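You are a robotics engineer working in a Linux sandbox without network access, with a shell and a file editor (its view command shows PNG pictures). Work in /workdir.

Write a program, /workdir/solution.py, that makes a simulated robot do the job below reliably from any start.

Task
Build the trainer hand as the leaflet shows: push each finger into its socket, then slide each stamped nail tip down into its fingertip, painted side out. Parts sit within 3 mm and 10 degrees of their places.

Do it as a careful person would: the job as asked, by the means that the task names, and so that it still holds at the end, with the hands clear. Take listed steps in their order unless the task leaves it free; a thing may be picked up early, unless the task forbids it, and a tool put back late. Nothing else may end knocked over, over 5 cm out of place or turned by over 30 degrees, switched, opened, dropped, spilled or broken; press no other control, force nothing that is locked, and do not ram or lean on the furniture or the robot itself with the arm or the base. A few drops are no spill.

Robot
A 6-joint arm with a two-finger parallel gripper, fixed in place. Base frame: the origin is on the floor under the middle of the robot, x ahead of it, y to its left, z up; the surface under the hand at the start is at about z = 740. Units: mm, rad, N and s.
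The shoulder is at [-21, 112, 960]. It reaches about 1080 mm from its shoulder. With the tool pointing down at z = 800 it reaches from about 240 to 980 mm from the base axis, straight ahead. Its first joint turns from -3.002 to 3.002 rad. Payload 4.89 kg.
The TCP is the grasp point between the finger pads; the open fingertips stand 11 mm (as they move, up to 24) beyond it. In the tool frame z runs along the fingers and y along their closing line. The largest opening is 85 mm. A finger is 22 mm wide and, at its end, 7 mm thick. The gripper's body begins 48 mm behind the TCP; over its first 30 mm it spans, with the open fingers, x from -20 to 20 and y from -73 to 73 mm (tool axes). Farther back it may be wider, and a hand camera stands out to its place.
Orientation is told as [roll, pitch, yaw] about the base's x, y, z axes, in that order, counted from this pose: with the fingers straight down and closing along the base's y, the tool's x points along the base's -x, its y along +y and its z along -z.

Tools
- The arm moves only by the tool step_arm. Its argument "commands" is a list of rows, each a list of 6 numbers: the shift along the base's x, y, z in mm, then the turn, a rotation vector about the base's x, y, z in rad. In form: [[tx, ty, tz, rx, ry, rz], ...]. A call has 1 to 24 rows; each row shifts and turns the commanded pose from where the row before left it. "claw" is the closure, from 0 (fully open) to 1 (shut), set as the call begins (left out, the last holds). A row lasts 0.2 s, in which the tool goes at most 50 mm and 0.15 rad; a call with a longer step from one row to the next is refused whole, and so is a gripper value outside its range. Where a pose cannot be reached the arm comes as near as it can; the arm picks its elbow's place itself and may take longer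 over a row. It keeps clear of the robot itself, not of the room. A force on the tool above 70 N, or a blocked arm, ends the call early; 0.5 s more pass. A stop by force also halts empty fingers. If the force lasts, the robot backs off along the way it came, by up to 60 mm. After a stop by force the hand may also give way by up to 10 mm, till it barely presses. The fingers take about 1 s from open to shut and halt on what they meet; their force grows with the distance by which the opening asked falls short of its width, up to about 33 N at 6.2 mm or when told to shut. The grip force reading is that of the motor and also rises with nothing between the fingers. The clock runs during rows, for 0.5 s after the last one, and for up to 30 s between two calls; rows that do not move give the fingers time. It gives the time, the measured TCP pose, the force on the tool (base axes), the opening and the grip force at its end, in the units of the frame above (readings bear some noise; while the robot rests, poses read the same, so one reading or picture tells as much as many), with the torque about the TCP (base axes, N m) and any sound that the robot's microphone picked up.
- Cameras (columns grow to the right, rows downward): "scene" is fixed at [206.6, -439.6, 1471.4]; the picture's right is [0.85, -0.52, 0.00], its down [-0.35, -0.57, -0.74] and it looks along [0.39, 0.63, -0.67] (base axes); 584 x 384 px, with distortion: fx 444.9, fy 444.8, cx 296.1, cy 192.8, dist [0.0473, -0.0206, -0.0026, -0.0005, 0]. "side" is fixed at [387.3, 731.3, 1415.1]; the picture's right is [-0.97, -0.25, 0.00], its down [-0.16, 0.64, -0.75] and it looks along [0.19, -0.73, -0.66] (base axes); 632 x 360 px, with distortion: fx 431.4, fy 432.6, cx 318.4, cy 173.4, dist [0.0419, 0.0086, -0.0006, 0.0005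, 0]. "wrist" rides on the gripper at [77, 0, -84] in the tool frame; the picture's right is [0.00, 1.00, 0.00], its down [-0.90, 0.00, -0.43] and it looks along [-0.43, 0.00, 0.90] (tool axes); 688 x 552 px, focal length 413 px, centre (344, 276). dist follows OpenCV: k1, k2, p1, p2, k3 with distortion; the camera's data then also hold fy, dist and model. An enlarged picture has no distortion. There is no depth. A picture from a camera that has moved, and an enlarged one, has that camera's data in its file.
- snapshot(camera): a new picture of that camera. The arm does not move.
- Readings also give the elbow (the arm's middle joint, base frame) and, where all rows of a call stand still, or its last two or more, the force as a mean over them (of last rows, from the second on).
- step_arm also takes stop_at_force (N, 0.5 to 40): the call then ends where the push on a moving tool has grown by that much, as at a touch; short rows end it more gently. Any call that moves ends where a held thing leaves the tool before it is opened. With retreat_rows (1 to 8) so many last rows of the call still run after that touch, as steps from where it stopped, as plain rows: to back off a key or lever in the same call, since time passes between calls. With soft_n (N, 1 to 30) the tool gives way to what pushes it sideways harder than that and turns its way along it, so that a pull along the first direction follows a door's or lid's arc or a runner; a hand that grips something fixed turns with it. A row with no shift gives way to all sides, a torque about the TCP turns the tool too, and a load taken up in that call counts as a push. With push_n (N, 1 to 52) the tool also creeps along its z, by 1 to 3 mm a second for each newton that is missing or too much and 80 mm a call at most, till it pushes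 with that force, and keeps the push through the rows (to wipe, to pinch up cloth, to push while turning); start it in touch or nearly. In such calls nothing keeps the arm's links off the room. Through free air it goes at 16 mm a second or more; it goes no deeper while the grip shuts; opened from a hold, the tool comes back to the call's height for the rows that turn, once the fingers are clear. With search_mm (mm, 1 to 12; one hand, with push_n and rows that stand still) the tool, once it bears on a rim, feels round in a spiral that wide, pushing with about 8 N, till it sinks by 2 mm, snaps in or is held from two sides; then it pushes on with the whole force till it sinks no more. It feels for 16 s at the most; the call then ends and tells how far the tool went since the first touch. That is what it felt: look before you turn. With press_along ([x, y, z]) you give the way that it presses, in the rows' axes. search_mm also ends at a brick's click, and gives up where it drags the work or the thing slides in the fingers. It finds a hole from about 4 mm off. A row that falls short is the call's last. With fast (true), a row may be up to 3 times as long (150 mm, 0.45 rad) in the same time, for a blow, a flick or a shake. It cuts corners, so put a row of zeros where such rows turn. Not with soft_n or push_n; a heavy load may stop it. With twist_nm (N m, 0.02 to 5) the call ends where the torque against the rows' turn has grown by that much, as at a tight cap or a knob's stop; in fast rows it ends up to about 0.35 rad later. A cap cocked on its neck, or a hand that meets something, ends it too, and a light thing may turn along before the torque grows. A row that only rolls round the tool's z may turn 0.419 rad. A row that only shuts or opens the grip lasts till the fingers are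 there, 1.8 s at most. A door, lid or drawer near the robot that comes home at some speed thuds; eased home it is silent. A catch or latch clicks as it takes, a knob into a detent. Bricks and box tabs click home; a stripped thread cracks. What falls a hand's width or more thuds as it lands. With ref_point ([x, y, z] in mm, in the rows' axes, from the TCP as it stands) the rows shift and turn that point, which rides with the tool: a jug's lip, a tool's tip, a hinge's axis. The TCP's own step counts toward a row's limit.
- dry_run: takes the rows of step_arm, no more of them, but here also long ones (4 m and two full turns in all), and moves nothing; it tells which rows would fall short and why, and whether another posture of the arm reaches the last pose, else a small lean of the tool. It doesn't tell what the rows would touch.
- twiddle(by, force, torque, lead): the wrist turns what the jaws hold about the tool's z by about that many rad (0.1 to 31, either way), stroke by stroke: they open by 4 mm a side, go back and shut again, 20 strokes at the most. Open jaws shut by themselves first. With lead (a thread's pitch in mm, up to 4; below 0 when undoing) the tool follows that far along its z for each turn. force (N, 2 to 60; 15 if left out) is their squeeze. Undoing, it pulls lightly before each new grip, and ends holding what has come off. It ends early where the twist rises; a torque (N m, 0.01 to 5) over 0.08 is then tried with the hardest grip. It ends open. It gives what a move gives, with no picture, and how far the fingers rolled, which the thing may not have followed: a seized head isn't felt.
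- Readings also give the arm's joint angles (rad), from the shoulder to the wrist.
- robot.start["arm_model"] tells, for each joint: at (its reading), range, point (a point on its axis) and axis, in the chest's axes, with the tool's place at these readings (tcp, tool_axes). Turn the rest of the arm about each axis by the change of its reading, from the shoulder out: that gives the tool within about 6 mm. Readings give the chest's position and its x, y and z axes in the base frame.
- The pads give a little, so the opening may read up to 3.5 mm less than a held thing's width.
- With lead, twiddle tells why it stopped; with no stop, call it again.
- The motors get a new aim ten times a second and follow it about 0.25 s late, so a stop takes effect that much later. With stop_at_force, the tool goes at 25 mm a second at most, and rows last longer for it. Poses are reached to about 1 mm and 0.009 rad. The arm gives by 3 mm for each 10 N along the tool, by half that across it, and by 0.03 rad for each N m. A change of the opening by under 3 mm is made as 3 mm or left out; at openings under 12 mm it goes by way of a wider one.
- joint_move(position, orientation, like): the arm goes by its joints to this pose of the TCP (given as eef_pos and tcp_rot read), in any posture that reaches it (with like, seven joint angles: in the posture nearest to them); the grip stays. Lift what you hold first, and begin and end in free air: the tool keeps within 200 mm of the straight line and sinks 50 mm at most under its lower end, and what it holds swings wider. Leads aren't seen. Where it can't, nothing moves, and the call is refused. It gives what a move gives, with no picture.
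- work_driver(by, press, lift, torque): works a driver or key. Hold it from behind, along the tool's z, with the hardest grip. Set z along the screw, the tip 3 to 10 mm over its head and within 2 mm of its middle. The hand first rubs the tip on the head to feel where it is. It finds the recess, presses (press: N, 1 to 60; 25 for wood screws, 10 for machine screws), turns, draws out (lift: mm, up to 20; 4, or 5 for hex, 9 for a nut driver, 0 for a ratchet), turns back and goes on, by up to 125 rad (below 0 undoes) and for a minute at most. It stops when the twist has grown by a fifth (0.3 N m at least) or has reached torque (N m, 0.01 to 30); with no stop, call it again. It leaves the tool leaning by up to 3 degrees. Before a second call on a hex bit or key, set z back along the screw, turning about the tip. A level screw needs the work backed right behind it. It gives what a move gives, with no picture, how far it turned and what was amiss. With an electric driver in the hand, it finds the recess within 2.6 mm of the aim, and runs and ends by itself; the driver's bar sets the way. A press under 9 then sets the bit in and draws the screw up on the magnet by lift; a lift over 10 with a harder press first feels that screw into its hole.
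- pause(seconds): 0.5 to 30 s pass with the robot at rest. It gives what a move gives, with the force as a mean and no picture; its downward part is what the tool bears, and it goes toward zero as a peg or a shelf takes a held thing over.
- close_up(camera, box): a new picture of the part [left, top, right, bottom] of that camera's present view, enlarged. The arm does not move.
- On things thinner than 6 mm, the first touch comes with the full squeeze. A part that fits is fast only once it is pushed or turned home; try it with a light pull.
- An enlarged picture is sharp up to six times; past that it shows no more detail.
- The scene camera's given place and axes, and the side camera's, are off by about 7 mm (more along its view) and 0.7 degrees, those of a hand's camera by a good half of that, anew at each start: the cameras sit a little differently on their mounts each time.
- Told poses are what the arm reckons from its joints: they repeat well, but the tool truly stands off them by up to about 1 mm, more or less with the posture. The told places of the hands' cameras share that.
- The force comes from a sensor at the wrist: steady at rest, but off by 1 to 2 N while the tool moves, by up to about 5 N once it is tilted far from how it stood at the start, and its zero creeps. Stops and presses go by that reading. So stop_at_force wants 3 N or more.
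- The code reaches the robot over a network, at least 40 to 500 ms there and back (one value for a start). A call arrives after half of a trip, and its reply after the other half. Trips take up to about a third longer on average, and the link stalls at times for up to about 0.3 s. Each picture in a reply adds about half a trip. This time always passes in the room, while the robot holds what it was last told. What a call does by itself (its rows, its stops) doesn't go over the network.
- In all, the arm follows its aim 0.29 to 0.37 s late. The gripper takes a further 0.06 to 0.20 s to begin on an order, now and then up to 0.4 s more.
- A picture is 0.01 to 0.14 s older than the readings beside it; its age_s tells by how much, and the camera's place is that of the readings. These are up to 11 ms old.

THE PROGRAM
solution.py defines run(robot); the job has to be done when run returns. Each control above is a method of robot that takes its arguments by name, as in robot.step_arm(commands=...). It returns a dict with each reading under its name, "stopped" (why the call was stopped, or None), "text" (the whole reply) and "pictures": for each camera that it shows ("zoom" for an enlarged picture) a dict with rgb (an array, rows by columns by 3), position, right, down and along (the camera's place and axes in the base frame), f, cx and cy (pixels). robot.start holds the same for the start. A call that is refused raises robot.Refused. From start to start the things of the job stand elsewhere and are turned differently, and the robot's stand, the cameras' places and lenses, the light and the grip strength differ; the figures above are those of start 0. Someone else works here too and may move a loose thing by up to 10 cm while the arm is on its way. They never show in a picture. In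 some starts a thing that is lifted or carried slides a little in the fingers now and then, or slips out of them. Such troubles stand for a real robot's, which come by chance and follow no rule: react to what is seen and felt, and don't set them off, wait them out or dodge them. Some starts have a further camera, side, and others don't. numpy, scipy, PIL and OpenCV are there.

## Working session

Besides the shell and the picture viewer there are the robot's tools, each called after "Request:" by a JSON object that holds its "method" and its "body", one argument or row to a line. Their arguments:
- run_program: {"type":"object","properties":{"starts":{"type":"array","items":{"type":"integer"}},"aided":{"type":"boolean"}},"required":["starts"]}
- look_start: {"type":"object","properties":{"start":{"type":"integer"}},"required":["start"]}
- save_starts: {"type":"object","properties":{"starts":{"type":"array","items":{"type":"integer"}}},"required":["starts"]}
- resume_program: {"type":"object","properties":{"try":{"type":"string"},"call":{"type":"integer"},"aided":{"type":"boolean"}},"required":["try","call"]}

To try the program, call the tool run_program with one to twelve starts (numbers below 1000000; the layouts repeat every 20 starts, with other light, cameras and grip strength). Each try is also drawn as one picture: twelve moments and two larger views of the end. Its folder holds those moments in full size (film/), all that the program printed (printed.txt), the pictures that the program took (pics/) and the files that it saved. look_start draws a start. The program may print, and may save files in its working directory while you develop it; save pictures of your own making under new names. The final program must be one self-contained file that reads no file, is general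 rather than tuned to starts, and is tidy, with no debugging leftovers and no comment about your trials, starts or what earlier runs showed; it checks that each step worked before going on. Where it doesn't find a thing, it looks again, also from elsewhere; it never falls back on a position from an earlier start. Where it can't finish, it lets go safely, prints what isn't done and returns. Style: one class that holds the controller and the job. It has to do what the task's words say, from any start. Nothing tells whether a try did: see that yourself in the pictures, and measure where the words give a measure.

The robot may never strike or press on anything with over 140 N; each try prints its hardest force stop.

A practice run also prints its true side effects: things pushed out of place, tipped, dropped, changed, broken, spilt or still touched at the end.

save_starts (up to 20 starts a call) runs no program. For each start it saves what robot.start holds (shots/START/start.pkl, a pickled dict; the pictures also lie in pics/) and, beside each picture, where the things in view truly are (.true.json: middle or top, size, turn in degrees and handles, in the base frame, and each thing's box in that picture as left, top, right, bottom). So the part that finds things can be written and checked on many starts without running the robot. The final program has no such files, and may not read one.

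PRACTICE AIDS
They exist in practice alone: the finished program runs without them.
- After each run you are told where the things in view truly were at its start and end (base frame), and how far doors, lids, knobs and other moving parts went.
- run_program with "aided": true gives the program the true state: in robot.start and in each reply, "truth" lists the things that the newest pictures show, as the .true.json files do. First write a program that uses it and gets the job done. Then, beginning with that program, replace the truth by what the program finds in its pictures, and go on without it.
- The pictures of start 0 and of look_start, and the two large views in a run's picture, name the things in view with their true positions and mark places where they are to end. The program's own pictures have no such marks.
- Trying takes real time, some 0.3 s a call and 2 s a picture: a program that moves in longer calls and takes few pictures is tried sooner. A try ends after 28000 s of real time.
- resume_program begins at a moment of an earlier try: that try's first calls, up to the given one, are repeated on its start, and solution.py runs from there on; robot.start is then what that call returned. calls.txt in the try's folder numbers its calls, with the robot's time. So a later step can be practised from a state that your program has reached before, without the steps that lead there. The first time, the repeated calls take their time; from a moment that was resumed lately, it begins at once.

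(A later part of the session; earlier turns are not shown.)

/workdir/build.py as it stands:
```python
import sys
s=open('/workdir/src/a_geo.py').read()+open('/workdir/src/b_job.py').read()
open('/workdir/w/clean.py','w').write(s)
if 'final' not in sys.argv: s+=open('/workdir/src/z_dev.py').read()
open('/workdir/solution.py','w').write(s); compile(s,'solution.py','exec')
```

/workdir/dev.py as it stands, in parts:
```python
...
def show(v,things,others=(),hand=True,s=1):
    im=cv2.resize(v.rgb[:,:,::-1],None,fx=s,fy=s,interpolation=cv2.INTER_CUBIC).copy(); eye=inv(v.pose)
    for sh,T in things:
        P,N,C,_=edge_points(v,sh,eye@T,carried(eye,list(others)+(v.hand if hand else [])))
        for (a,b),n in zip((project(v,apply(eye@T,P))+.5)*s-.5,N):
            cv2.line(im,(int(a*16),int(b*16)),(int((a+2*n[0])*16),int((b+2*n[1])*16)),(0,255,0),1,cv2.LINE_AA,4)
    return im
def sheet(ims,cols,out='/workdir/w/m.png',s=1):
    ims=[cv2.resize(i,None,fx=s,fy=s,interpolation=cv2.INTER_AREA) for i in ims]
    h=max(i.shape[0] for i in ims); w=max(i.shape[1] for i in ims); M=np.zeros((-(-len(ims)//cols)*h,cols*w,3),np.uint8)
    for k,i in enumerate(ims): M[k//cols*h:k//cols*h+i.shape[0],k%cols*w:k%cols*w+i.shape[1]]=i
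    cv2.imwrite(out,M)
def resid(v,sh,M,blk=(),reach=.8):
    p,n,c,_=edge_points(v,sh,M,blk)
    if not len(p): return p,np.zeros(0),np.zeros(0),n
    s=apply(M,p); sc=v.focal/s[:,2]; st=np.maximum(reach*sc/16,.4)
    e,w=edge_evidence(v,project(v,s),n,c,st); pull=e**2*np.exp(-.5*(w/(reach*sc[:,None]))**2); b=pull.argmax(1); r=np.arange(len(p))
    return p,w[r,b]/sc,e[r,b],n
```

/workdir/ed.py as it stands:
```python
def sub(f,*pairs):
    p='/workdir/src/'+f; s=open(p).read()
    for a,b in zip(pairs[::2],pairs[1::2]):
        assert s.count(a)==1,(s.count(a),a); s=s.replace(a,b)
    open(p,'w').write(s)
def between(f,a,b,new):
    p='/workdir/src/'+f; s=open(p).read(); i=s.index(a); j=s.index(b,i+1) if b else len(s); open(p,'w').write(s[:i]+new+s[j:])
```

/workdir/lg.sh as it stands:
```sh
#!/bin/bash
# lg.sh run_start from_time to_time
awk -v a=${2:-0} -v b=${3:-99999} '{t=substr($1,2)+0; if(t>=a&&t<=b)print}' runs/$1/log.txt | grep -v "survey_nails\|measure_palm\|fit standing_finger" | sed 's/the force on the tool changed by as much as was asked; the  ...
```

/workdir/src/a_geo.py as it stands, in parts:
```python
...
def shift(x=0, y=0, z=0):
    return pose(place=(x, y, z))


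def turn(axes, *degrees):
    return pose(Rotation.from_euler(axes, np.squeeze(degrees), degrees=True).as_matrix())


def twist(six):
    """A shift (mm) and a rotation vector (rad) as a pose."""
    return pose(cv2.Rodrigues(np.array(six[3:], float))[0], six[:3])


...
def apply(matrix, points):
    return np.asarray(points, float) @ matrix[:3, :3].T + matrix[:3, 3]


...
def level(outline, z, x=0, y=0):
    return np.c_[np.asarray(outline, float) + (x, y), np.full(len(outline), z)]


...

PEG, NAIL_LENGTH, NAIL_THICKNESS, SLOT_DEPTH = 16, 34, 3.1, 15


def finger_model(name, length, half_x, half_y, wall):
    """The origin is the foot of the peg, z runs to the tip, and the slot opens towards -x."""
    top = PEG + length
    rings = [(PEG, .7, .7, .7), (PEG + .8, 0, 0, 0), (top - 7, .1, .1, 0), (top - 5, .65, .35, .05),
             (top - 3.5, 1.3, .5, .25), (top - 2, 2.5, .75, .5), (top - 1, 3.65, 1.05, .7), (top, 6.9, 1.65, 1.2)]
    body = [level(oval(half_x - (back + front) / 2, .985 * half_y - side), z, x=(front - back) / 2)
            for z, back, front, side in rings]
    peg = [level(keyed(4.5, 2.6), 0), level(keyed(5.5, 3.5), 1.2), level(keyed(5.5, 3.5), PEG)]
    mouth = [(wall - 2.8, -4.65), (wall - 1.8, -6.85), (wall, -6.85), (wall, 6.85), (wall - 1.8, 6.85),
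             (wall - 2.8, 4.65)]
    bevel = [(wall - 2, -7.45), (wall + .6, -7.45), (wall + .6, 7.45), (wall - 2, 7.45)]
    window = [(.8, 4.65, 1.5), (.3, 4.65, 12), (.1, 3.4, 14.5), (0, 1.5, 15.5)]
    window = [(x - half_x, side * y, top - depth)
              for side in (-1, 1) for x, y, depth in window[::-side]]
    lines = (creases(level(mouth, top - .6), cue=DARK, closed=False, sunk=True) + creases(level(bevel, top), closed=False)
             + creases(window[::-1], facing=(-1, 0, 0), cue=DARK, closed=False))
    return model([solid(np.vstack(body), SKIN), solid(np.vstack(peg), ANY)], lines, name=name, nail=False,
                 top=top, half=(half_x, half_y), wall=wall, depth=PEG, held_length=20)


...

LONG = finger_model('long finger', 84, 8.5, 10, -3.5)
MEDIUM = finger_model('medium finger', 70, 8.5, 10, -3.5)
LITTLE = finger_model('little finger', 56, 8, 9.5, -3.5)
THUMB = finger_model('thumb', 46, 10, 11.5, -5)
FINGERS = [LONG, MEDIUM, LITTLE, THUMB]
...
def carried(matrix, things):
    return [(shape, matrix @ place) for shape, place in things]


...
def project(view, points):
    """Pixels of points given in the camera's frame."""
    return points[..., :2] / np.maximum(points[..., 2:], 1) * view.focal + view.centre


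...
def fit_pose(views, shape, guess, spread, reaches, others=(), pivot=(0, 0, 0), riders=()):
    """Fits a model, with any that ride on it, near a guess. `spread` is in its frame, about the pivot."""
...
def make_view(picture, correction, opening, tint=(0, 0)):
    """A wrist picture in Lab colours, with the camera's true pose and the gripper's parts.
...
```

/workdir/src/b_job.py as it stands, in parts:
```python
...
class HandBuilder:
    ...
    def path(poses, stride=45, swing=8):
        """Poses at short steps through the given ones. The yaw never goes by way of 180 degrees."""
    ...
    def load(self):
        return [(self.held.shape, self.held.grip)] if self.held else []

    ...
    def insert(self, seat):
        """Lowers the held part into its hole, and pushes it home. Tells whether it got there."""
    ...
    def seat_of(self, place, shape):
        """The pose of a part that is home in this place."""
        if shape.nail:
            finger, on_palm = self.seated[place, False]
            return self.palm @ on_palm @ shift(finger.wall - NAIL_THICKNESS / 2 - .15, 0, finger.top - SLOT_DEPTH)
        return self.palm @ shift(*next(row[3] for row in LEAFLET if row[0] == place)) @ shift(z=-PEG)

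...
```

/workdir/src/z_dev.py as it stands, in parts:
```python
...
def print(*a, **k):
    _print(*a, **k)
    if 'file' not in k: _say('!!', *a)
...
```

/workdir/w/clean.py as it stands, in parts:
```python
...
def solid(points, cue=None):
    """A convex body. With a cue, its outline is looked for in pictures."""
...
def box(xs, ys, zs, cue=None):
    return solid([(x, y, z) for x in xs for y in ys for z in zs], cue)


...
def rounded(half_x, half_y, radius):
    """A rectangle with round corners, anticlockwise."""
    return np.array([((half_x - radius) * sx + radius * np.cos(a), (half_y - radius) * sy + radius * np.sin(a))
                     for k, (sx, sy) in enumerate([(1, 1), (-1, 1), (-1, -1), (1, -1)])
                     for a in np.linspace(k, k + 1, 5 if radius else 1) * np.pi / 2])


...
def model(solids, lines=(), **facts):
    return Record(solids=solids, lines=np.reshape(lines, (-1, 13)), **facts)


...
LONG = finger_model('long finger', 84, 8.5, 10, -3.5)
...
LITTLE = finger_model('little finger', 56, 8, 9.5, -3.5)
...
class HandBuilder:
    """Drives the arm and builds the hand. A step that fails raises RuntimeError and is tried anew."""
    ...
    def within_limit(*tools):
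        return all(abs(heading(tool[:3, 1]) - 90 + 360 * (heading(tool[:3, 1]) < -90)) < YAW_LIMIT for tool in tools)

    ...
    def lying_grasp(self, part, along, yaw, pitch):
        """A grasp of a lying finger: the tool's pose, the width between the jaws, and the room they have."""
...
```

View /workdir/w/m.png

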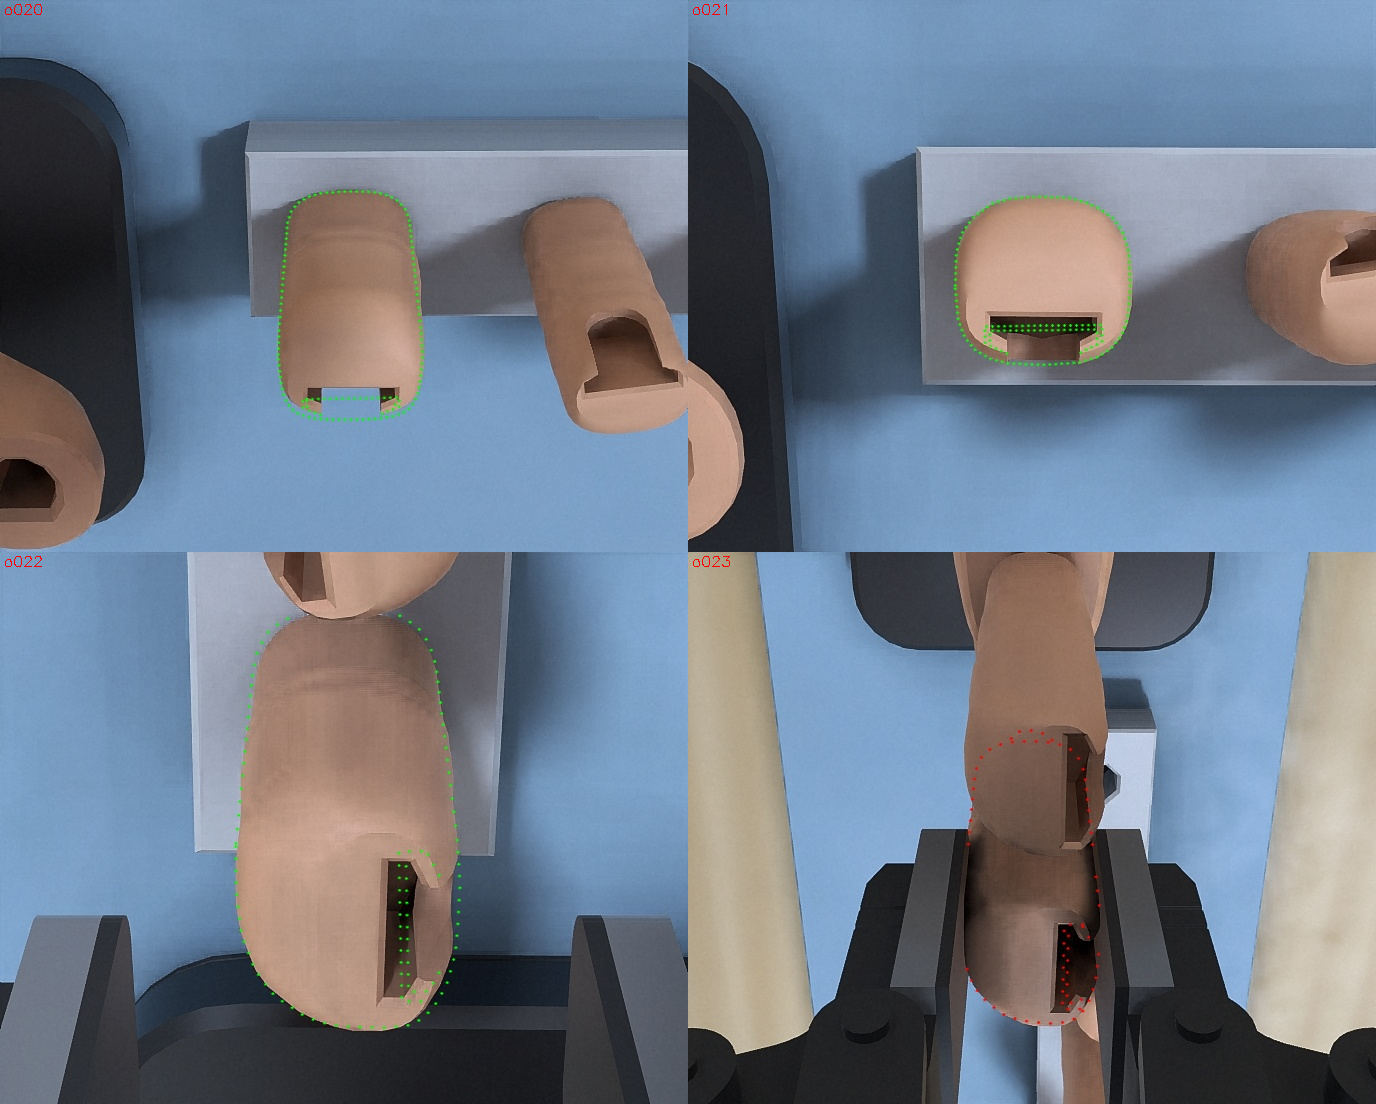

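```bash
cd /workdir && cat >> dev.py <<'E'
def lv(run,k):
    p=pickle.load(open(f'/workdir/runs/{run}/v{k:03d}.pkl','rb')); p['rgb']=cv2.imdecode(p['rgb'],1)
    v=make_view(p,twist(p['m']),p['opening'],p['tint']); v.rgb=p['rgb']; return v
E
python - <<'E'
from ed import *
sub('a_geo.py',"def finger_model(name, length, half_x, half_y, wall):","def finger_model(name, length, half_x, half_y):",
"""    top = PEG + length
    rings = [(PEG, .7, .7, .7), (PEG + .8, 0, 0, 0), (top - 7, .1, .1, 0), (top - 5, .65, .35, .05),
             (top - 3.5, 1.3, .5, .25), (top - 2, 2.5, .75, .5), (top - 1, 3.65, 1.05, .7), (top, 6.9, 1.65, 1.2)]
""","""    top, wall, bulk = PEG + length, SLOT_WALL, half_x - 8.5
    rings = [(PEG, .7, .7, .7), (PEG + .8, 0, 0, 0), (top - 16, 0, 0, 0)] + [
        (top - depth, back, front + max(0, bulk) * (1 - depth / 16), side) for depth, back, front, side in
        [(7, .1, .1, 0), (5, .65, .35, .05), (3.5, 1.3, .5, .25), (2, 2.5, .75, .5), (1, 3.65, 1.05, .7),
         (0, 6.9, 1.65, 1.2)]]
""",
"[(x - half_x, side * y, top - depth)","[(x - 8.5 - bulk * depth / 16, side * y, top - depth)",
"PEG, NAIL_LENGTH, NAIL_THICKNESS, SLOT_DEPTH = 16, 34, 3.1, 15","PEG, NAIL_LENGTH, NAIL_THICKNESS, SLOT_DEPTH, SLOT_WALL = 16, 34, 3.1, 15, -3.3",
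"half=(half_x, half_y), wall=wall, depth","half=(half_x, half_y), depth",
"84, 8.5, 10, -3.5)","84, 8.5, 10)","70, 8.5, 10, -3.5)","70, 8.5, 10)","56, 8, 9.5, -3.5)","56, 8, 9.5)","46, 10, 11.5, -5)","46, 10, 11.5)")
sub('b_job.py',"finger.wall - NAIL","SLOT_WALL - NAIL")
E
cat > w/t1.py <<'E'
import sys; sys.path.insert(0,'/workdir')
from dev import *
vs=[lv('013_start6',k) for k in (20,21,22)]
g=shift(724.6,195.6,748.2)@turn('z',180)
f=fit_pose(vs,THUMB,g,(1,1,1,.02,.02,.05),(3,1.5,.8,.5)); print(f.values*[1,1,1,57,57,57],f.match)
ims=[]
for v in vs:
    c=project(v,apply(inv(v.pose)@f.pose,(0,0,45))).astype(int); im=show(v,[(THUMB,f.pose)],s=2)
    x,y=np.clip(c*2-[300,330],0,None); ims.append(im[y:y+760,x:x+600])
sheet(ims,3)
E
python w/t1.py
```

```text
[ 0.24 -0.47  0.12  0.3  -0.   -0.03] 0.6094290037209502
```

View /workdir/w/m.png

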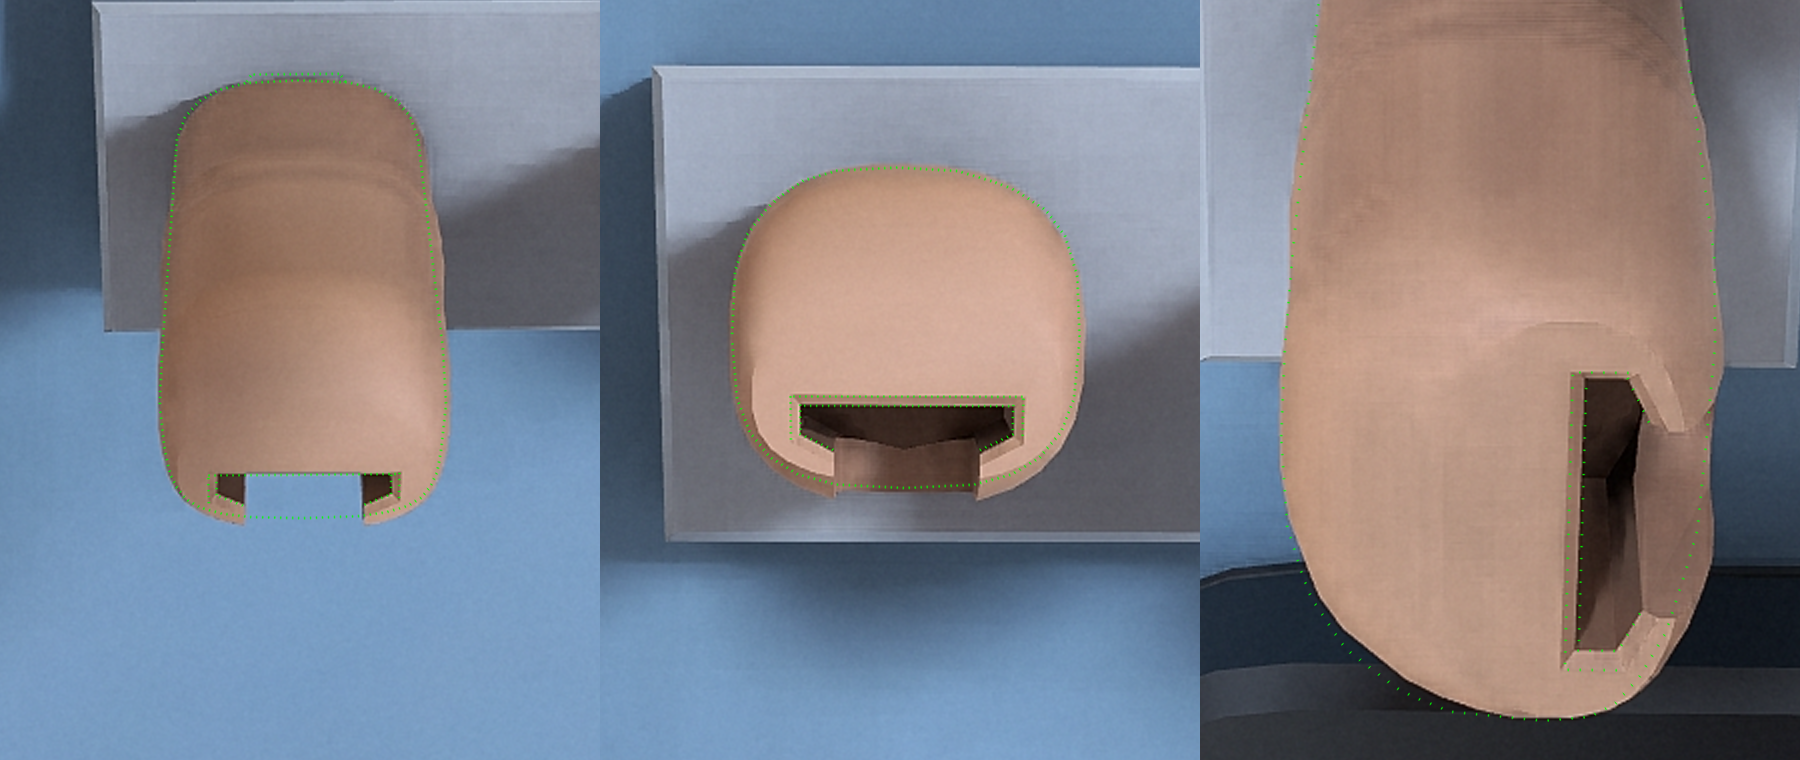

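```bash
cd /workdir && python - <<'E'
from ed import *
between('a_geo.py',"    top, wall, bulk = PEG","    body = [level(oval","""    top, wall, bulk = PEG + length, SLOT_WALL, half_x - 8.5
    rings = [(PEG, .7, .7, .7), (PEG + .8, 0, 0, 0)] + [
        (top - depth, back * (1 + .2 * bulk), front * (1 + .6 * bulk), side) for depth, back, front, side in
        [(8, 0, 0, 0), (5, .65, .35, .05), (3.5, 1.3, .5, .25), (2, 2.5, .75, .5), (1, 3.65, 1.05, .7),
         (0, 6.7, 1.65, 1.2)]]
""")
sub('a_geo.py',"[(x - 8.5 - bulk * depth / 16, side * y, top - depth)","[(x - half_x, side * y, top - depth)")
E
cat > w/t1.py <<'E'
import sys; sys.path.insert(0,'/workdir')
from dev import *
import a_geo
def run(sh,vs,g,others=()):
    f=fit_pose(vs,sh,g,(1,1,1,.02,.02,.1),(3,1.5,.8,.5),others); print(sh.name,f.values*[1,1,1,57,57,57],f.match)
    # slot wall residual
    for v in vs:
        p,r,e,n=resid(v,sh,inv(v.pose)@f.pose,carried(inv(v.pose),v.hand),reach=.5)
        if not len(p): continue
        for nm,k in [('wall',(abs(p[:,0]-SLOT_WALL)<.01)&(abs(p[:,2]-sh.top+.6)<.01)),('bevel',(abs(p[:,0]-SLOT_WALL-.6)<.01)&(abs(p[:,2]-sh.top)<.01))]:
            if k.any(): print('   ',nm,k.sum(),np.median(r[k]).round(2),np.median(e[k]).round(2),end='')
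        print()
    return f
vs=[lv('013_start6',k) for k in (20,21,22)]
f=run(THUMB,vs,shift(724.6,195.6,748.2)@turn('z',180))
ims=[]
def crop(v,sh,T):
    c=project(v,apply(inv(v.pose)@T,(0,0,sh.top-15))).astype(int); im=show(v,[(sh,T)],s=2)
    x,y=np.clip(c*2-[250,300],0,None); ims.append(im[y:y+600,x:x+500])
for v in vs: crop(v,THUMB,f.pose)
vs=[lv('013_start6',k) for k in (13,14)]
f=run(MEDIUM,vs,shift(744.35,113.24,832.3))
for v in vs: crop(v,MEDIUM,f.pose)
vs=[lv('013_start6',k) for k in (7,8,11)]
f=max((fit_pose(vs,MEDIUM,shift(724.6,195.6,748.2)@turn('z',a),(1,1,1,0,0,.1),(3,1.5,.8)) for a in range(-30,31,10)),key=lambda f:f.support)
f=run(MEDIUM,vs,f.pose); crop(vs[2],MEDIUM,f.pose)
sheet(ims,3)
E
python w/t1.py
```

```text
thumb [ 0.15 -0.36  0.08  0.45  0.07 -0.41] 0.6489875646131628
    bevel 32 0.01 0.85
    wall 35 0.03 0.92    bevel 39 -0.01 0.75
    wall 23 -0.09 0.91    bevel 25 0.48 0.87
medium finger [ 0.3   0.06  0.16  0.02 -0.22 -0.03] 0.4851253090547076
    wall 20 0.01 0.89    bevel 22 0.59 0.84
    wall 18 -0.07 0.89    bevel 20 0.76 0.85
medium finger [ 0.02 -0.02 -0.05 -0.04 -0.02 -0.13] 0.6354720330051176
    wall 10 0.0 0.88    bevel 10 0.79 0.84
    wall 13 -0.03 0.91    bevel 14 0.61 0.88
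    wall 23 0.01 0.87    bevel 25 -0.01 0.44
```

View /workdir/w/m.png

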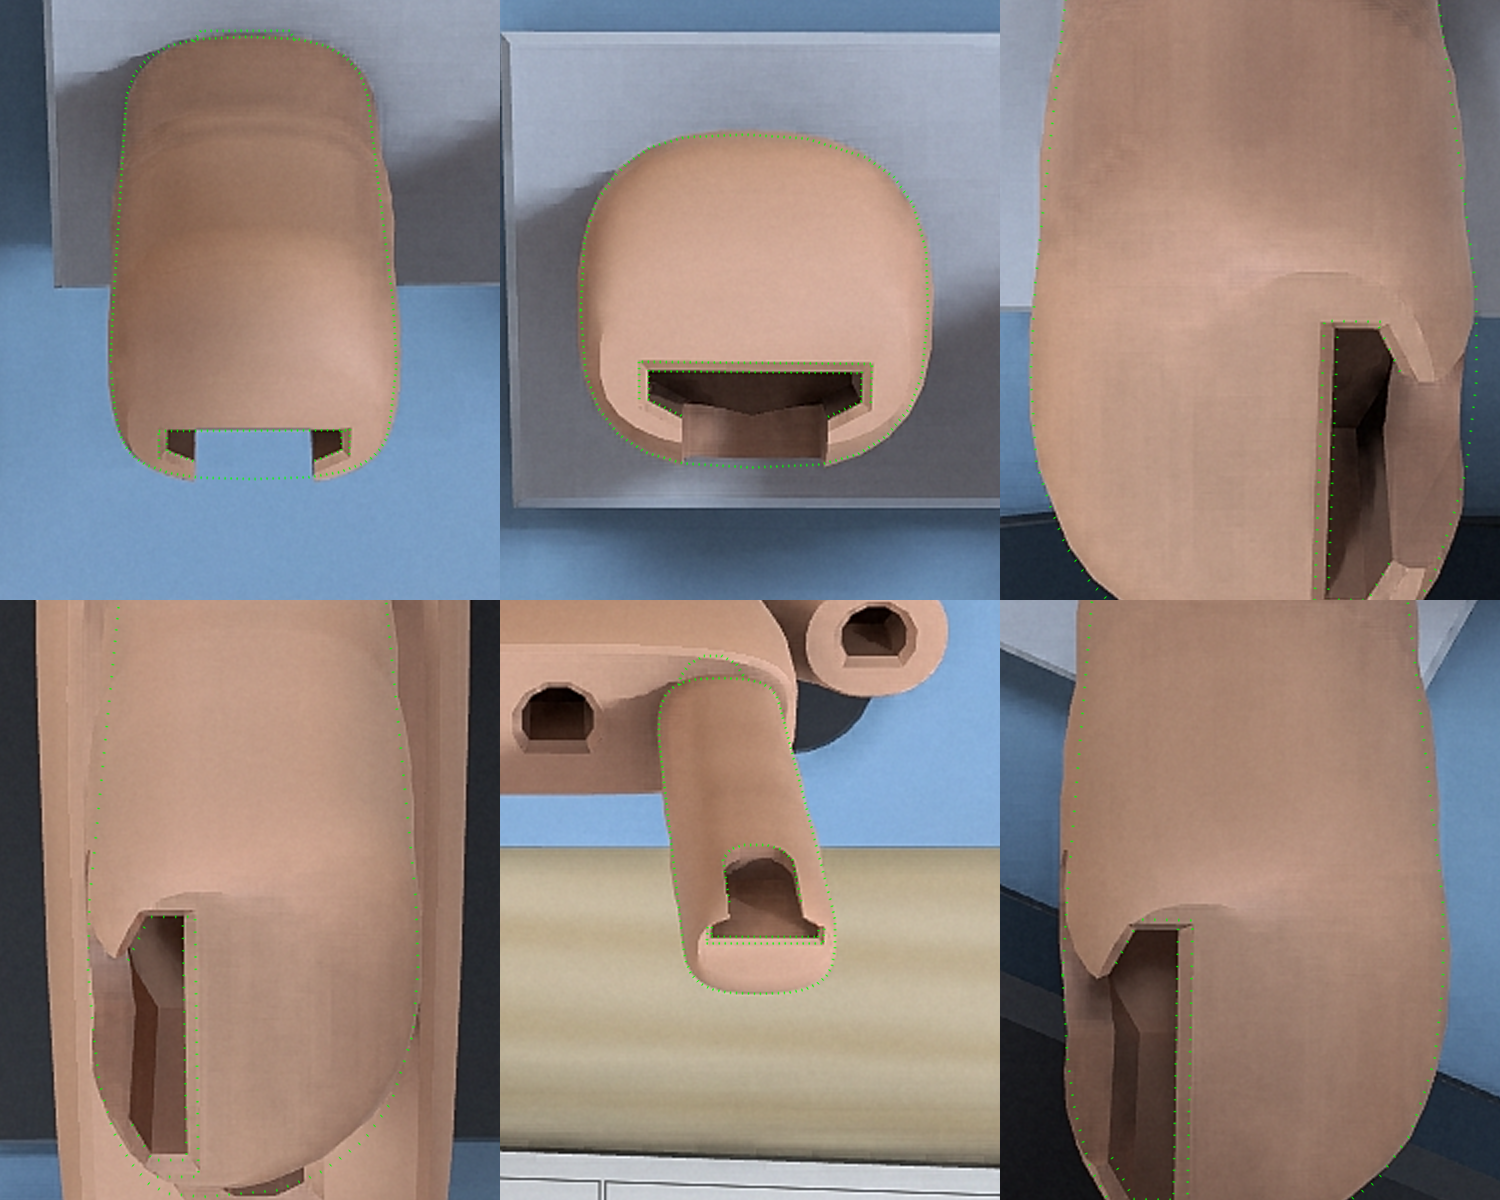

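```bash
cd /workdir && python - <<'E'
import json
d=json.load(open('shots/3/pics/000_scene.true.json'))
for t in d['things']: print({k:v for k,v in t.items() if k!='box'})
for n in range(20):
    d=json.load(open(f'shots/{n}/pics/000_scene.true.json'))
    print(n,[ (t['name'],t.get('middle') or t.get('top'),t.get('turn'),t.get('size')) for t in d['things'] if 'thumb' in t['name'] or 'board' in t['name']])
E
cat runs/012_start3/printed.txt | head -20; ls runs | tail
```

```text
{'name': 'trainer long finger', 'centre': [575.0, 464.0, 798.0], 'size': [20.0, 17.0, 100.0], 'yaw': -76.0, 'tilt': 0, 'foot_top_z': [748.0, 848.0]}
{'name': 'trainer thumb', 'centre': [615.0, 440.0, 758.0], 'size': [23.0, 20.0, 62.0], 'yaw': -162.0, 'tilt': 90, 'foot_top_z': [748.0, 768.0]}
{'name': 'trainer medium finger', 'centre': [575.0, 380.0, 791.0], 'size': [20.0, 17.0, 86.0], 'yaw': -112.0, 'tilt': 0, 'foot_top_z': [748.0, 834.0]}
{'name': 'trainer little finger', 'centre': [575.0, 338.0, 784.0], 'size': [19.0, 16.0, 72.0], 'yaw': -82.0, 'tilt': 0, 'foot_top_z': [748.0, 820.0]}
{'name': 'trainer medium finger', 'centre': [575.0, 296.0, 791.0], 'size': [20.0, 17.0, 86.0], 'yaw': -65.0, 'tilt': 0, 'foot_top_z': [748.0, 834.0]}
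{'name': 'blue swirl nail tip', 'centre': [573.0, 69.0, 765.0], 'size': [13.0, 3.0, 34.0], 'yaw': -90.0, 'tilt': 2, 'foot_top_z': [748.0, 782.0]}
{'name': 'white snowflake nail tip', 'centre': [573.0, 27.0, 765.0], 'size': [13.0, 3.0, 34.0], 'yaw': -90.0, 'tilt': 2, 'foot_top_z': [748.0, 782.0]}
{'name': 'blue swirl nail tip', 'centre': [573.0, -15.0, 765.0], 'size': [13.0, 3.0, 34.0], 'yaw': -90.0, 'tilt': 2, 'foot_top_z': [748.0, 782.0]}
{'name': 'teal penguin nail tip', 'centre': [573.0, -57.0, 765.0], 'size': [13.0, 3.0, 34.0], 'yaw': -90.0, 'tilt': 2, 'foot_top_z': [748.0, 782.0]}
{'name': 'blue swirl nail tip', 'centre': [573.0, -99.0, 765.0], 'size': [13.0, 3.0, 34.0], 'yaw': -90.0, 'tilt': 2, 'foot_top_z': [748.0, 782.0]}
{'name': 'trainer palm', 'centre': [595.0, 181.0, 798.0], 'size': [152.0, 100.0, 100.0], 'yaw': -90.0, 'tilt': 0, 'foot_top_z': [748.0, 848.0]}
{'name': 'blue parts board', 'centre': [595.0, 180.0, 752.0], 'size': [620.0, 160.0, 24.0], 'yaw': -90.0, 'tilt': 0, 'foot_top_z': [740.0, 764.0]}
{'name': 'trainer hand leaflet', 'centre': [877.0, 197.0, 873.0], 'size': [420.0, 193.0, 265.0], 'yaw': -98.0, 'tilt': 0, 'foot_top_z': [740.0, 1005.0]}
0 [('trainer thumb', None, None, [23.0, 20.0, 62.0])]
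1 [('trainer thumb', None, None, [23.0, 20.0, 62.0])]
2 [('trainer thumb', None, None, [23.0, 20.0, 62.0]), ('blue parts board', None, None, [620.0, 160.0, 24.0])]
3 [('trainer thumb', None, None, [23.0, 20.0, 62.0]), ('blue parts board', None, None, [620.0, 160.0, 24.0])]
4 [('trainer thumb', None, None, [23.0, 20.0, 62.0]), ('blue parts board', None, None, [620.0, 160.0, 24.0])]
5 [('trainer thumb', None, None, [23.0, 20.0, 62.0])]
6 [('trainer thumb', None, None, [23.0, 20.0, 62.0]), ('blue parts board', None, None, [620.0, 160.0, 24.0])]
7 [('trainer thumb', None, None, [23.0, 20.0, 62.0])]
8 [('trainer thumb', None, None, [23.0, 20.0, 62.0]), ('blue parts board', None, None, [620.0, 160.0, 24.0])]
9 [('trainer thumb', None, None, [23.0, 20.0, 62.0]), ('blue parts board', None, None, [620.0, 160.0, 24.0])]
10 [('trainer thumb', None, None, [23.0, 20.0, 62.0])]
11 [('trainer thumb', None, None, [23.0, 20.0, 62.0]), ('blue parts board', None, None, [620.0, 160.0, 24.0])]
12 [('trainer thumb', None, None, [23.0, 20.0, 62.0]), ('blue parts board', None, None, [620.0, 160.0, 24.0])]
13 [('trainer thumb', None, None, [23.0, 20.0, 62.0])]
14 [('trainer thumb', None, None, [23.0, 20.0, 62.0]), ('blue parts board', None, None, [620.0, 160.0, 24.0])]
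15 [('trainer thumb', None, None, [23.0, 20.0, 62.0]), ('blue parts board', None, None, [620.0, 160.0, 24.0])]
16 [('trainer thumb', None, None, [23.0, 20.0, 62.0]), ('blue parts board', None, None, [620.0, 160.0, 24.0])]
17 [('trainer thumb', None, None, [23.0, 20.0, 62.0]), ('blue parts board', None, None, [620.0, 160.0, 24.0])]
18 [('trainer thumb', None, None, [23.0, 20.0, 62.0])]
19 [('trainer thumb', None, None, [23.0, 20.0, 62.0]), ('blue parts board', None, None, [620.0, 160.0, 24.0])]
index, medium finger: the medium finger does not sit in its place
index, medium finger: the arm did not get there (None)
clock 132.7 real 187 cpu 7 pictures 27
Traceback (most recent call last):
  File "solution.py", line 1120, in run
    self.survey()
    ~~~~~~~~~~~^^
  File "solution.py", line 1176, in new
    r = old(self, *a, **k); after(self, r, *a, **k); return r
  File "solution.py", line 834, in survey
    self.survey_strays(overview)
    ~~~~~~~~~~~~~~~~~~^^^^^^^^^^
  File "solution.py", line 819, in survey_strays
    part = shapes and self.lying_finger(patch.mean(0), shapes, self.things())
                      ~~~~~~~~~~~~~~~~~^^^^^^^^^^^^^^^^^^^^^^^^^^^^^^^^^^^^^^
  File "solution.py", line 790, in lying_finger
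    views = [self.look(near, 15, 240, 85, yaw)]
             ~~~~~~~~~^^^^^^^^^^^^^^^^^^^^^^^^
  File "solution.py", line 628, in look
    self.travel(tool, None if self.held else 85)
010_start3
011_start11
011_start15
011_start17
011_start3
011_start6
011_start7
012_start3
013_start3
013_start6
```

```bash
cd /workdir && cat > lay.py <<'E'
import json,glob,numpy as np
def things(n):
    out={}
    for f in glob.glob(f'/workdir/shots/{n}/pics/*.true.json'):
        for t in json.load(open(f))['things']: out[t['name'],tuple(t['centre'])]=t
    return list(out.values())
def layout(n):
    T=things(n); lf=[t for t in T if 'long' in t['name']][0]; b=np.array([lf['centre'][0]+20,lf['centre'][1]-284,748.])
    g=lambda s:[t for t in T if s in t['name']]
    return b,g('thumb')[0],g('finger'),g('leaflet'),[t for t in T if 'trainer' not in t['name'] and 'nail' not in t['name'] and 'board' not in t['name']]
if __name__=='__main__':
  for n in range(20):
    b,th,fs,lf,oth=layout(n)
    print(n,b[:2],'thumb',np.array(th['centre'])-b,th['yaw'],th['tilt'],'leaf',[(np.array(l['centre'])-b,l['yaw'],l['size']) for l in lf],[o['name'] for o in oth])
E
python lay.py; ./lg.sh 013_start3 0 400 400 | grep -v "picture\|   f" 
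```

```text
0 [595.  80.] thumb [-64. 259.  10.] -51.0 90 leaf [] []
1 [645.  30.] thumb [ 60. 277.  10.] -74.0 90 leaf [] []
2 [595. 130.] thumb [-76. 214.  10.] -134.0 90 leaf [] []
3 [595. 180.] thumb [ 20. 260.  10.] -162.0 90 leaf [(array([282.,  17., 125.]), -98.0, [420.0, 193.0, 265.0])] []
4 [595.  30.] thumb [-80. 160.  10.] 28.0 90 leaf [(array([302., -53., 125.]), -96.0, [420.0, 193.0, 265.0])] []
5 [645.  80.] thumb [ 69. 226.  10.] 136.0 90 leaf [] []
6 [745.  80.] thumb [-60. 264.  10.] -31.0 90 leaf [] []
7 [745.  80.] thumb [ 70. 352.   2.] 74.0 90 leaf [] []
8 [745. -20.] thumb [ 42. 279.  10.] -61.0 90 leaf [] []
9 [645. -20.] thumb [-65. 214.  10.] 171.0 90 leaf [(array([315.,  86., 125.]), -93.0, [420.0, 193.0, 265.0])] []
10 [595.  80.] thumb [ 60. 244.  10.] 160.0 90 leaf [] []
11 [545. 130.] thumb [ 18. 355.   2.] -106.0 90 leaf [] []
12 [645. 130.] thumb [ 59. 292.  10.] 146.0 90 leaf [] []
13 [745. -20.] thumb [-64. 204.  10.] 28.0 90 leaf [] []
14 [595.  80.] thumb [-92. 217.   2.] 0.0 90 leaf [(array([287.,  21., 125.]), -81.0, [420.0, 193.0, 265.0])] []
15 [645.  80.] thumb [ 25. 255.  10.] -155.0 90 leaf [(array([303., -75., 125.]), -93.0, [420.0, 193.0, 265.0])] []
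16 [645.  80.] thumb [ 45. 240.  10.] 27.0 90 leaf [] []
17 [595.  30.] thumb [ 22. 306.  10.] -137.0 90 leaf [(array([293., -25., 125.]), -83.0, [420.0, 193.0, 265.0])] []
18 [745.  80.] thumb [ 61. 254.  10.] 137.0 90 leaf [] []
19 [595. -20.] thumb [-79. 116.  10.] 160.0 90 leaf [] []
[43] survey [594.15 179.16 747.3 ] -0.17 [594.23 174.31 747.61] -0.15 [ 2.53  3.07 -3.32 -3.16 -1.64  5.45] [('blue s', [572.0, 68.0, 747.0], 0), ('white ', [572.0, 26.0, 747.0], 0), ('blue s', [572.0, -16.0, 747.0], 0), ('teal p', [572.0, -58.0, 747.0], 0), ('blue s', [572.0, -100.0, 747.0], 0), ('medium', [574.0, 295.0, 747.0], 25), ('little', [574.0, 337.0, 748.0], 9), ('medium', [574.0, 379.0,
[54] grasped medium finger 17.2 17.0 [ 0.38  0.39 -1.16]
[72] insert True [594.2  212.85 831.72] [ 0.33 -0.73 -1.06]
[80] == DONE index medium finger
[80] !! Setback: there is no room to take the thumb
[118] survey [594.1  179.18 747.41] -0.15 [594.19 174.3  747.76] -0.19 [ 2.53  3.07 -3.32 -3.16 -1.64  5.45] [('blue s', [572.0, 68.0, 747.0], 0), ('white ', [572.0, 26.0, 747.0], 0), ('blue s', [572.0, -16.0, 747.0], 0), ('teal p', [572.0, -58.0, 747.0], 0), ('blue s', [572.0, -100.0, 747.0], 0), ('little', [574.0, 337.0, 748.0], 9), ('medium', [575.0, 379.0, 747.0], -22), ('long f', [575.0, 463.
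[118] !! Setback: there is no room to take the thumb
[122] !! Setback: the arm did not get there (None)
[125] !! Setback: the arm did not get there (None)
[127] !! Setback: the arm did not get there (None)
[168] survey [594.18 179.26 747.28] -0.16 [594.29 174.43 747.49] -0.21 [ 2.53  3.07 -3.32 -3.16 -1.64  5.45] [('blue s', [572.0, 68.0, 747.0], 0), ('white ', [572.0, 26.0, 747.0], 0), ('blue s', [572.0, -16.0, 747.0], 0), ('teal p', [572.0, -58.0, 747.0], 0), ('blue s', [572.0, -100.0, 747.0], 0), ('little', [574.0, 337.0, 748.0], 4), ('medium', [574.0, 379.0, 747.0], -22), ('long f', [574.0, 463.
[168] !! Setback: there is no room to take the thumb
[172] !! Setback: the arm did not get there (None)
[174] !! Setback: the arm did not get there (None)
[177] !! Setback: the arm did not get there (None)
[178] !! Not done: the thumb (thumb)
[178] !! Not done: the long finger (middle)
[178] !! Not done: the medium finger (ring)
[178] !! Not done: the little finger (little)
[178] !! Not done: the blue swirl nail tip (index)
[178] !! Not done: the teal penguin nail tip (thumb)
[178] !! Not done: the blue swirl nail tip (middle)
[178] !! Not done: the white snowflake nail tip (ring)
[178] !! Not done: the blue swirl nail tip (little)
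```

```bash
cd /workdir && python - <<'E'
import pickle,numpy as np
np.set_printoptions(precision=1,suppress=True,linewidth=170)
for n in (0,1,5,9):
    s=pickle.load(open(f'shots/{n}/start.pkl','rb'))
    am=s['arm_model']
    if n==0: print(am); print({k:v for k,v in s.items() if k not in('pictures','arm_model','text')})
    print(n,s['chest position'],s['eef_pos'],[j['point'] for j in am['joints']][:2] if 'joints' in am else '')
E
python build.py; cat > w/plan.py <<'E'
import sys; sys.path.insert(0,'/workdir'); sys.path.insert(0,'/workdir/w')
from clean import *
import lay,pickle
np.set_printoptions(precision=1,suppress=True,linewidth=170)
class R:
    Refused=KeyError
def make(n,flip=0,roll=0):
    r=R(); r.start=pickle.load(open(f'/workdir/shots/{n}/start.pkl','rb')); h=HandBuilder(r)
    b,th,fs,lf,_=lay.layout(n)
    h.board=shift(*b); h.palm=shift(*b)@shift(y=-5)
    table=h.board@shift(z=-8); h.furniture=[(model([box((-900, 900), (-1200, 1200), (-60, 0))]), table)]
    foot=level(rounded(5,210,0),740,b[0]+195,b[1]); up=np.array((135,0,265))
    h.furniture.append((model([solid(np.vstack([foot, foot + up, foot + up * (2, 2, 0)]))]), np.eye(4)))
    for y,s in [(284,LONG),(200,MEDIUM),(158,LITTLE)]: h.loose.append(Record(shape=s,pose=h.board@shift(-20,y)@turn('z',20),upright=True))
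    h.seated['index',False]=MEDIUM,shift(0,38.34,84)
    part=Record(shape=THUMB,pose=shift(*th['centre'])@turn('z',th['yaw']-90+flip)@turn('YZ',90,roll)@shift(z=-31),upright=False)
    h.loose.append(part); h.reachable=lambda *t:True
    return h,part
if __name__=='__main__':
  for n in range(20):
    h,part=make(n)
    reach=13
    ways = [(along, yaw, pitch) for along in (0, reach, -reach) for yaw in (0, 180) for pitch in (0, 20, -20, 40, -40)]+[(-PEG / 2, yaw, pitch) for yaw in (90, -90) for pitch in (0, 20, -20)]
    g=[(round(h.lying_grasp(part,*w).room,1),w,h.within_limit(h.lying_grasp(part,*w).tool)) for w in ways]
    print(n,'slant',round(h.lying_grasp(part,-5,0,45).room,1),'vert',[x[0] for x in g if x[1][2]==0],sorted(g)[-2:])
E
python w/plan.py
```

```text
{'at': [0.6271, -0.27314, 0.0, 1.99491, 1.72334, 1.56992, 0.62727], 'range': [[-2.96706, 2.96706], [-1.65806, 1.95477], [0.0, 0.0], [0.03491, 2.86234], [-1.15192, 4.76475], [-2.96706, 2.96706], [-3.05433, 3.05433]], 'point': [[60.0, 0.0, 0.0], [-21.0, 111.7, 0.0], [-21.0, 111.7, 0.0], [-36.9, -61.6, 409.3], [276.9, 165.8, 350.3], [202.4, 268.6, 350.3], [283.4, 327.5, 250.4]], 'axis': [[0.0, 0.0, 1.0], [-0.5867, 0.8098, 0.0], [0.0, 0.0, 0.0], [-0.5867, 0.8098, 0.0], [0.5867, -0.8098, 0.0], [-0.8098, -0.5867, -0.0016], [0.0008, 0.0016, -1.0]], 'slides': [False, False, False, False, False, False, False], 'tcp': [283.6, 327.7, 108.4], 'tool_axes': [[-1.0, 0.0002, -0.0008], [0.0002, 1.0, 0.0016], [0.0008, 0.0016, -1.0]]}
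{'stopped': None, 'clock': 0.0, 'eef_pos': [283.4, 327.6, 1068.6], 'tcp_rot': [0.002, 0.0, 0.0], 'wrist_force': [0.0, 0.0, 0.0], 'ft_torque': [0.0, 0.0, 0.0], 'opening': 85.2, 'grasp_force': 0.1, 'joint angles': [0.627, -0.272, 0.0, 1.995, 1.723, 1.571, 0.627], 'elbow': [-36.9, -62.0, 1369.0], 'chest position': [-0.0, 0.0, 959.9], 'chest axes': [[1.0, 0.0, 0.0], [0.0, 1.0, 0.0], [0.0, 0.0, 1.0]]}
0 [-0.0, 0.0, 959.9] [283.4, 327.6, 1068.6] 
1 [-0.1, -0.0, 960.0] [525.7, -243.1, 1116.9] 
5 [-0.0, 0.0, 960.0] [409.6, -158.3, 1118.9] 
9 [-0.1, 0.0, 960.2] [556.9, 62.7, 1025.3] 
0 slant 6.1 vert [np.float64(2.9), np.float64(2.9), np.float64(3.1), np.float64(3.1), np.float64(-1.9), np.float64(-1.9), np.float64(-8.3), np.float64(-8.3)] [(np.float64(17.7), (13, 0, 40), False), (np.float64(17.7), (13, 180, -40), True)]
1 slant -19.5 vert [np.float64(8.1), np.float64(7.1), np.float64(7.1), np.float64(7.1), np.float64(17.4), np.float64(7.1), np.float64(5.5), np.float64(5.5)] [(25, (13, 0, -40), False), (25, (13, 180, 40), True)]
2 slant 1.7 vert [np.float64(2.0), np.float64(2.0), np.float64(2.0), np.float64(2.0), np.float64(2.0), np.float64(2.0), np.float64(-2.3), np.float64(-2.3)] [(np.float64(2.0), (13, 180, -20), True), (np.float64(2.0), (13, 180, 0), True)]
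3 slant -8.4 vert [np.float64(-6.7), np.float64(-6.7), np.float64(-14.8), np.float64(-14.8), np.float64(-6.5), np.float64(-6.5), np.float64(-1.2), np.float64(-1.2)] [(np.float64(0.4), (-8.0, -90, 20), True), (np.float64(0.4), (-8.0, 90, -20), False)]
4 slant -36.6 vert [np.float64(-1.1), np.float64(-1.1), np.float64(-7.9), np.float64(-7.9), np.float64(3.1), np.float64(3.1), np.float64(9.7), np.float64(9.7)] [(np.float64(13.0), (-13, 0, -40), True), (np.float64(13.0), (-13, 180, 40), True)]
5 slant 25 vert [25, 25, 25, 25, 25, 25, np.float64(22.0), np.float64(3.5)] [(25, (13, 180, -20), False), (25, (13, 180, 0), False)]
6 slant -0.9 vert [np.float64(-3.1), np.float64(-3.1), np.float64(-2.6), np.float64(-2.6), np.float64(-6.8), np.float64(-6.8), np.float64(-7.4), np.float64(-7.4)] [(np.float64(4.8), (13, 0, 40), True), (np.float64(4.8), (13, 180, -40), True)]
7 slant 8.5 vert [np.float64(8.5), np.float64(8.5), np.float64(8.4), np.float64(8.4), np.float64(10.4), np.float64(10.4), 25, 25] [(25, (-8.0, 90, 0), True), (25, (-8.0, 90, 20), True)]
8 slant -14.6 vert [np.float64(7.1), np.float64(13.0), np.float64(2.5), np.float64(2.5), np.float64(7.1), np.float64(10.7), np.float64(-2.6), np.float64(-2.6)] [(25, (-13, 0, -40), False), (25, (-13, 180, 40), True)]
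9 slant -18.2 vert [np.float64(-8.4), np.float64(-8.4), np.float64(-6.5), np.float64(-6.5), np.float64(-7.9), np.float64(-7.9), np.float64(9.5), np.float64(9.5)] [(np.float64(11.3), (-8.0, -90, -20), True), (np.float64(11.3), (-8.0, 90, 20), False)]
10 slant 25 vert [np.float64(14.4), np.float64(14.4), np.float64(14.4), np.float64(14.4), np.float64(14.4), np.float64(14.4), np.float64(24.7), np.float64(2.1)] [(25, (13, 0, 40), True), (25, (13, 180, -40), True)]
11 slant 12.8 vert [np.float64(3.6), np.float64(3.6), np.float64(3.6), np.float64(3.6), np.float64(5.4), np.float64(5.4), np.float64(14.3), np.float64(-5.8)] [(np.float64(20.1), (-8.0, -90, 20), True), (np.float64(20.1), (-8.0, 90, -20), True)]
12 slant 25 vert [25, 25, 25, 25, np.float64(17.4), np.float64(17.4), np.float64(21.6), np.float64(21.6)] [(25, (13, 180, -20), True), (25, (13, 180, 0), True)]
13 slant -29.1 vert [np.float64(-10.3), np.float64(-10.3), np.float64(-11.9), np.float64(-11.9), np.float64(-1.4), np.float64(-1.4), np.float64(-4.5), np.float64(-4.5)] [(np.float64(2.0), (-13, 0, -40), True), (np.float64(2.0), (-13, 180, 40), True)]
14 slant -3.6 vert [np.float64(-3.9), np.float64(-3.9), np.float64(-3.9), np.float64(-3.9), np.float64(-3.9), np.float64(-3.9), np.float64(1.2), np.float64(1.2)] [(np.float64(5.7), (-8.0, -90, 20), False), (np.float64(5.7), (-8.0, 90, -20), True)]
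15 slant -11.9 vert [np.float64(-6.5), np.float64(-6.5), np.float64(-7.5), np.float64(-7.5), np.float64(-1.0), np.float64(-1.0), np.float64(-0.8), np.float64(-0.8)] [(np.float64(0.7), (-8.0, -90, 20), True), (np.float64(0.7), (-8.0, 90, -20), False)]
16 slant 15.2 vert [np.float64(8.2), np.float64(8.2), np.float64(8.2), np.float64(8.2), np.float64(8.2), np.float64(8.2), np.float64(11.1), np.float64(11.1)] [(np.float64(19.9), (13, 0, 40), True), (np.float64(19.9), (13, 180, -40), True)]
17 slant -6.2 vert [np.float64(-8.3), np.float64(-8.3), np.float64(-8.5), np.float64(-8.5), np.float64(-6.3), np.float64(-6.3), np.float64(1.1), np.float64(4.6)] [(np.float64(4.4), (-8.0, 90, -20), False), (np.float64(4.6), (-8.0, -90, 0), True)]
18 slant 25 vert [np.float64(18.1), np.float64(18.1), 25, 25, np.float64(9.1), np.float64(9.1), np.float64(15.9), np.float64(10.0)] [(25, (13, 180, -20), False), (25, (13, 180, 0), False)]
19 slant -11.5 vert [np.float64(6.1), np.float64(6.1), np.float64(3.0), np.float64(3.0), np.float64(11.0), np.float64(11.0), np.float64(11.9), np.float64(11.9)] [(np.float64(16.1), (-8.0, -90, -20), True), (np.float64(16.1), (-8.0, 90, 20), False)]
```

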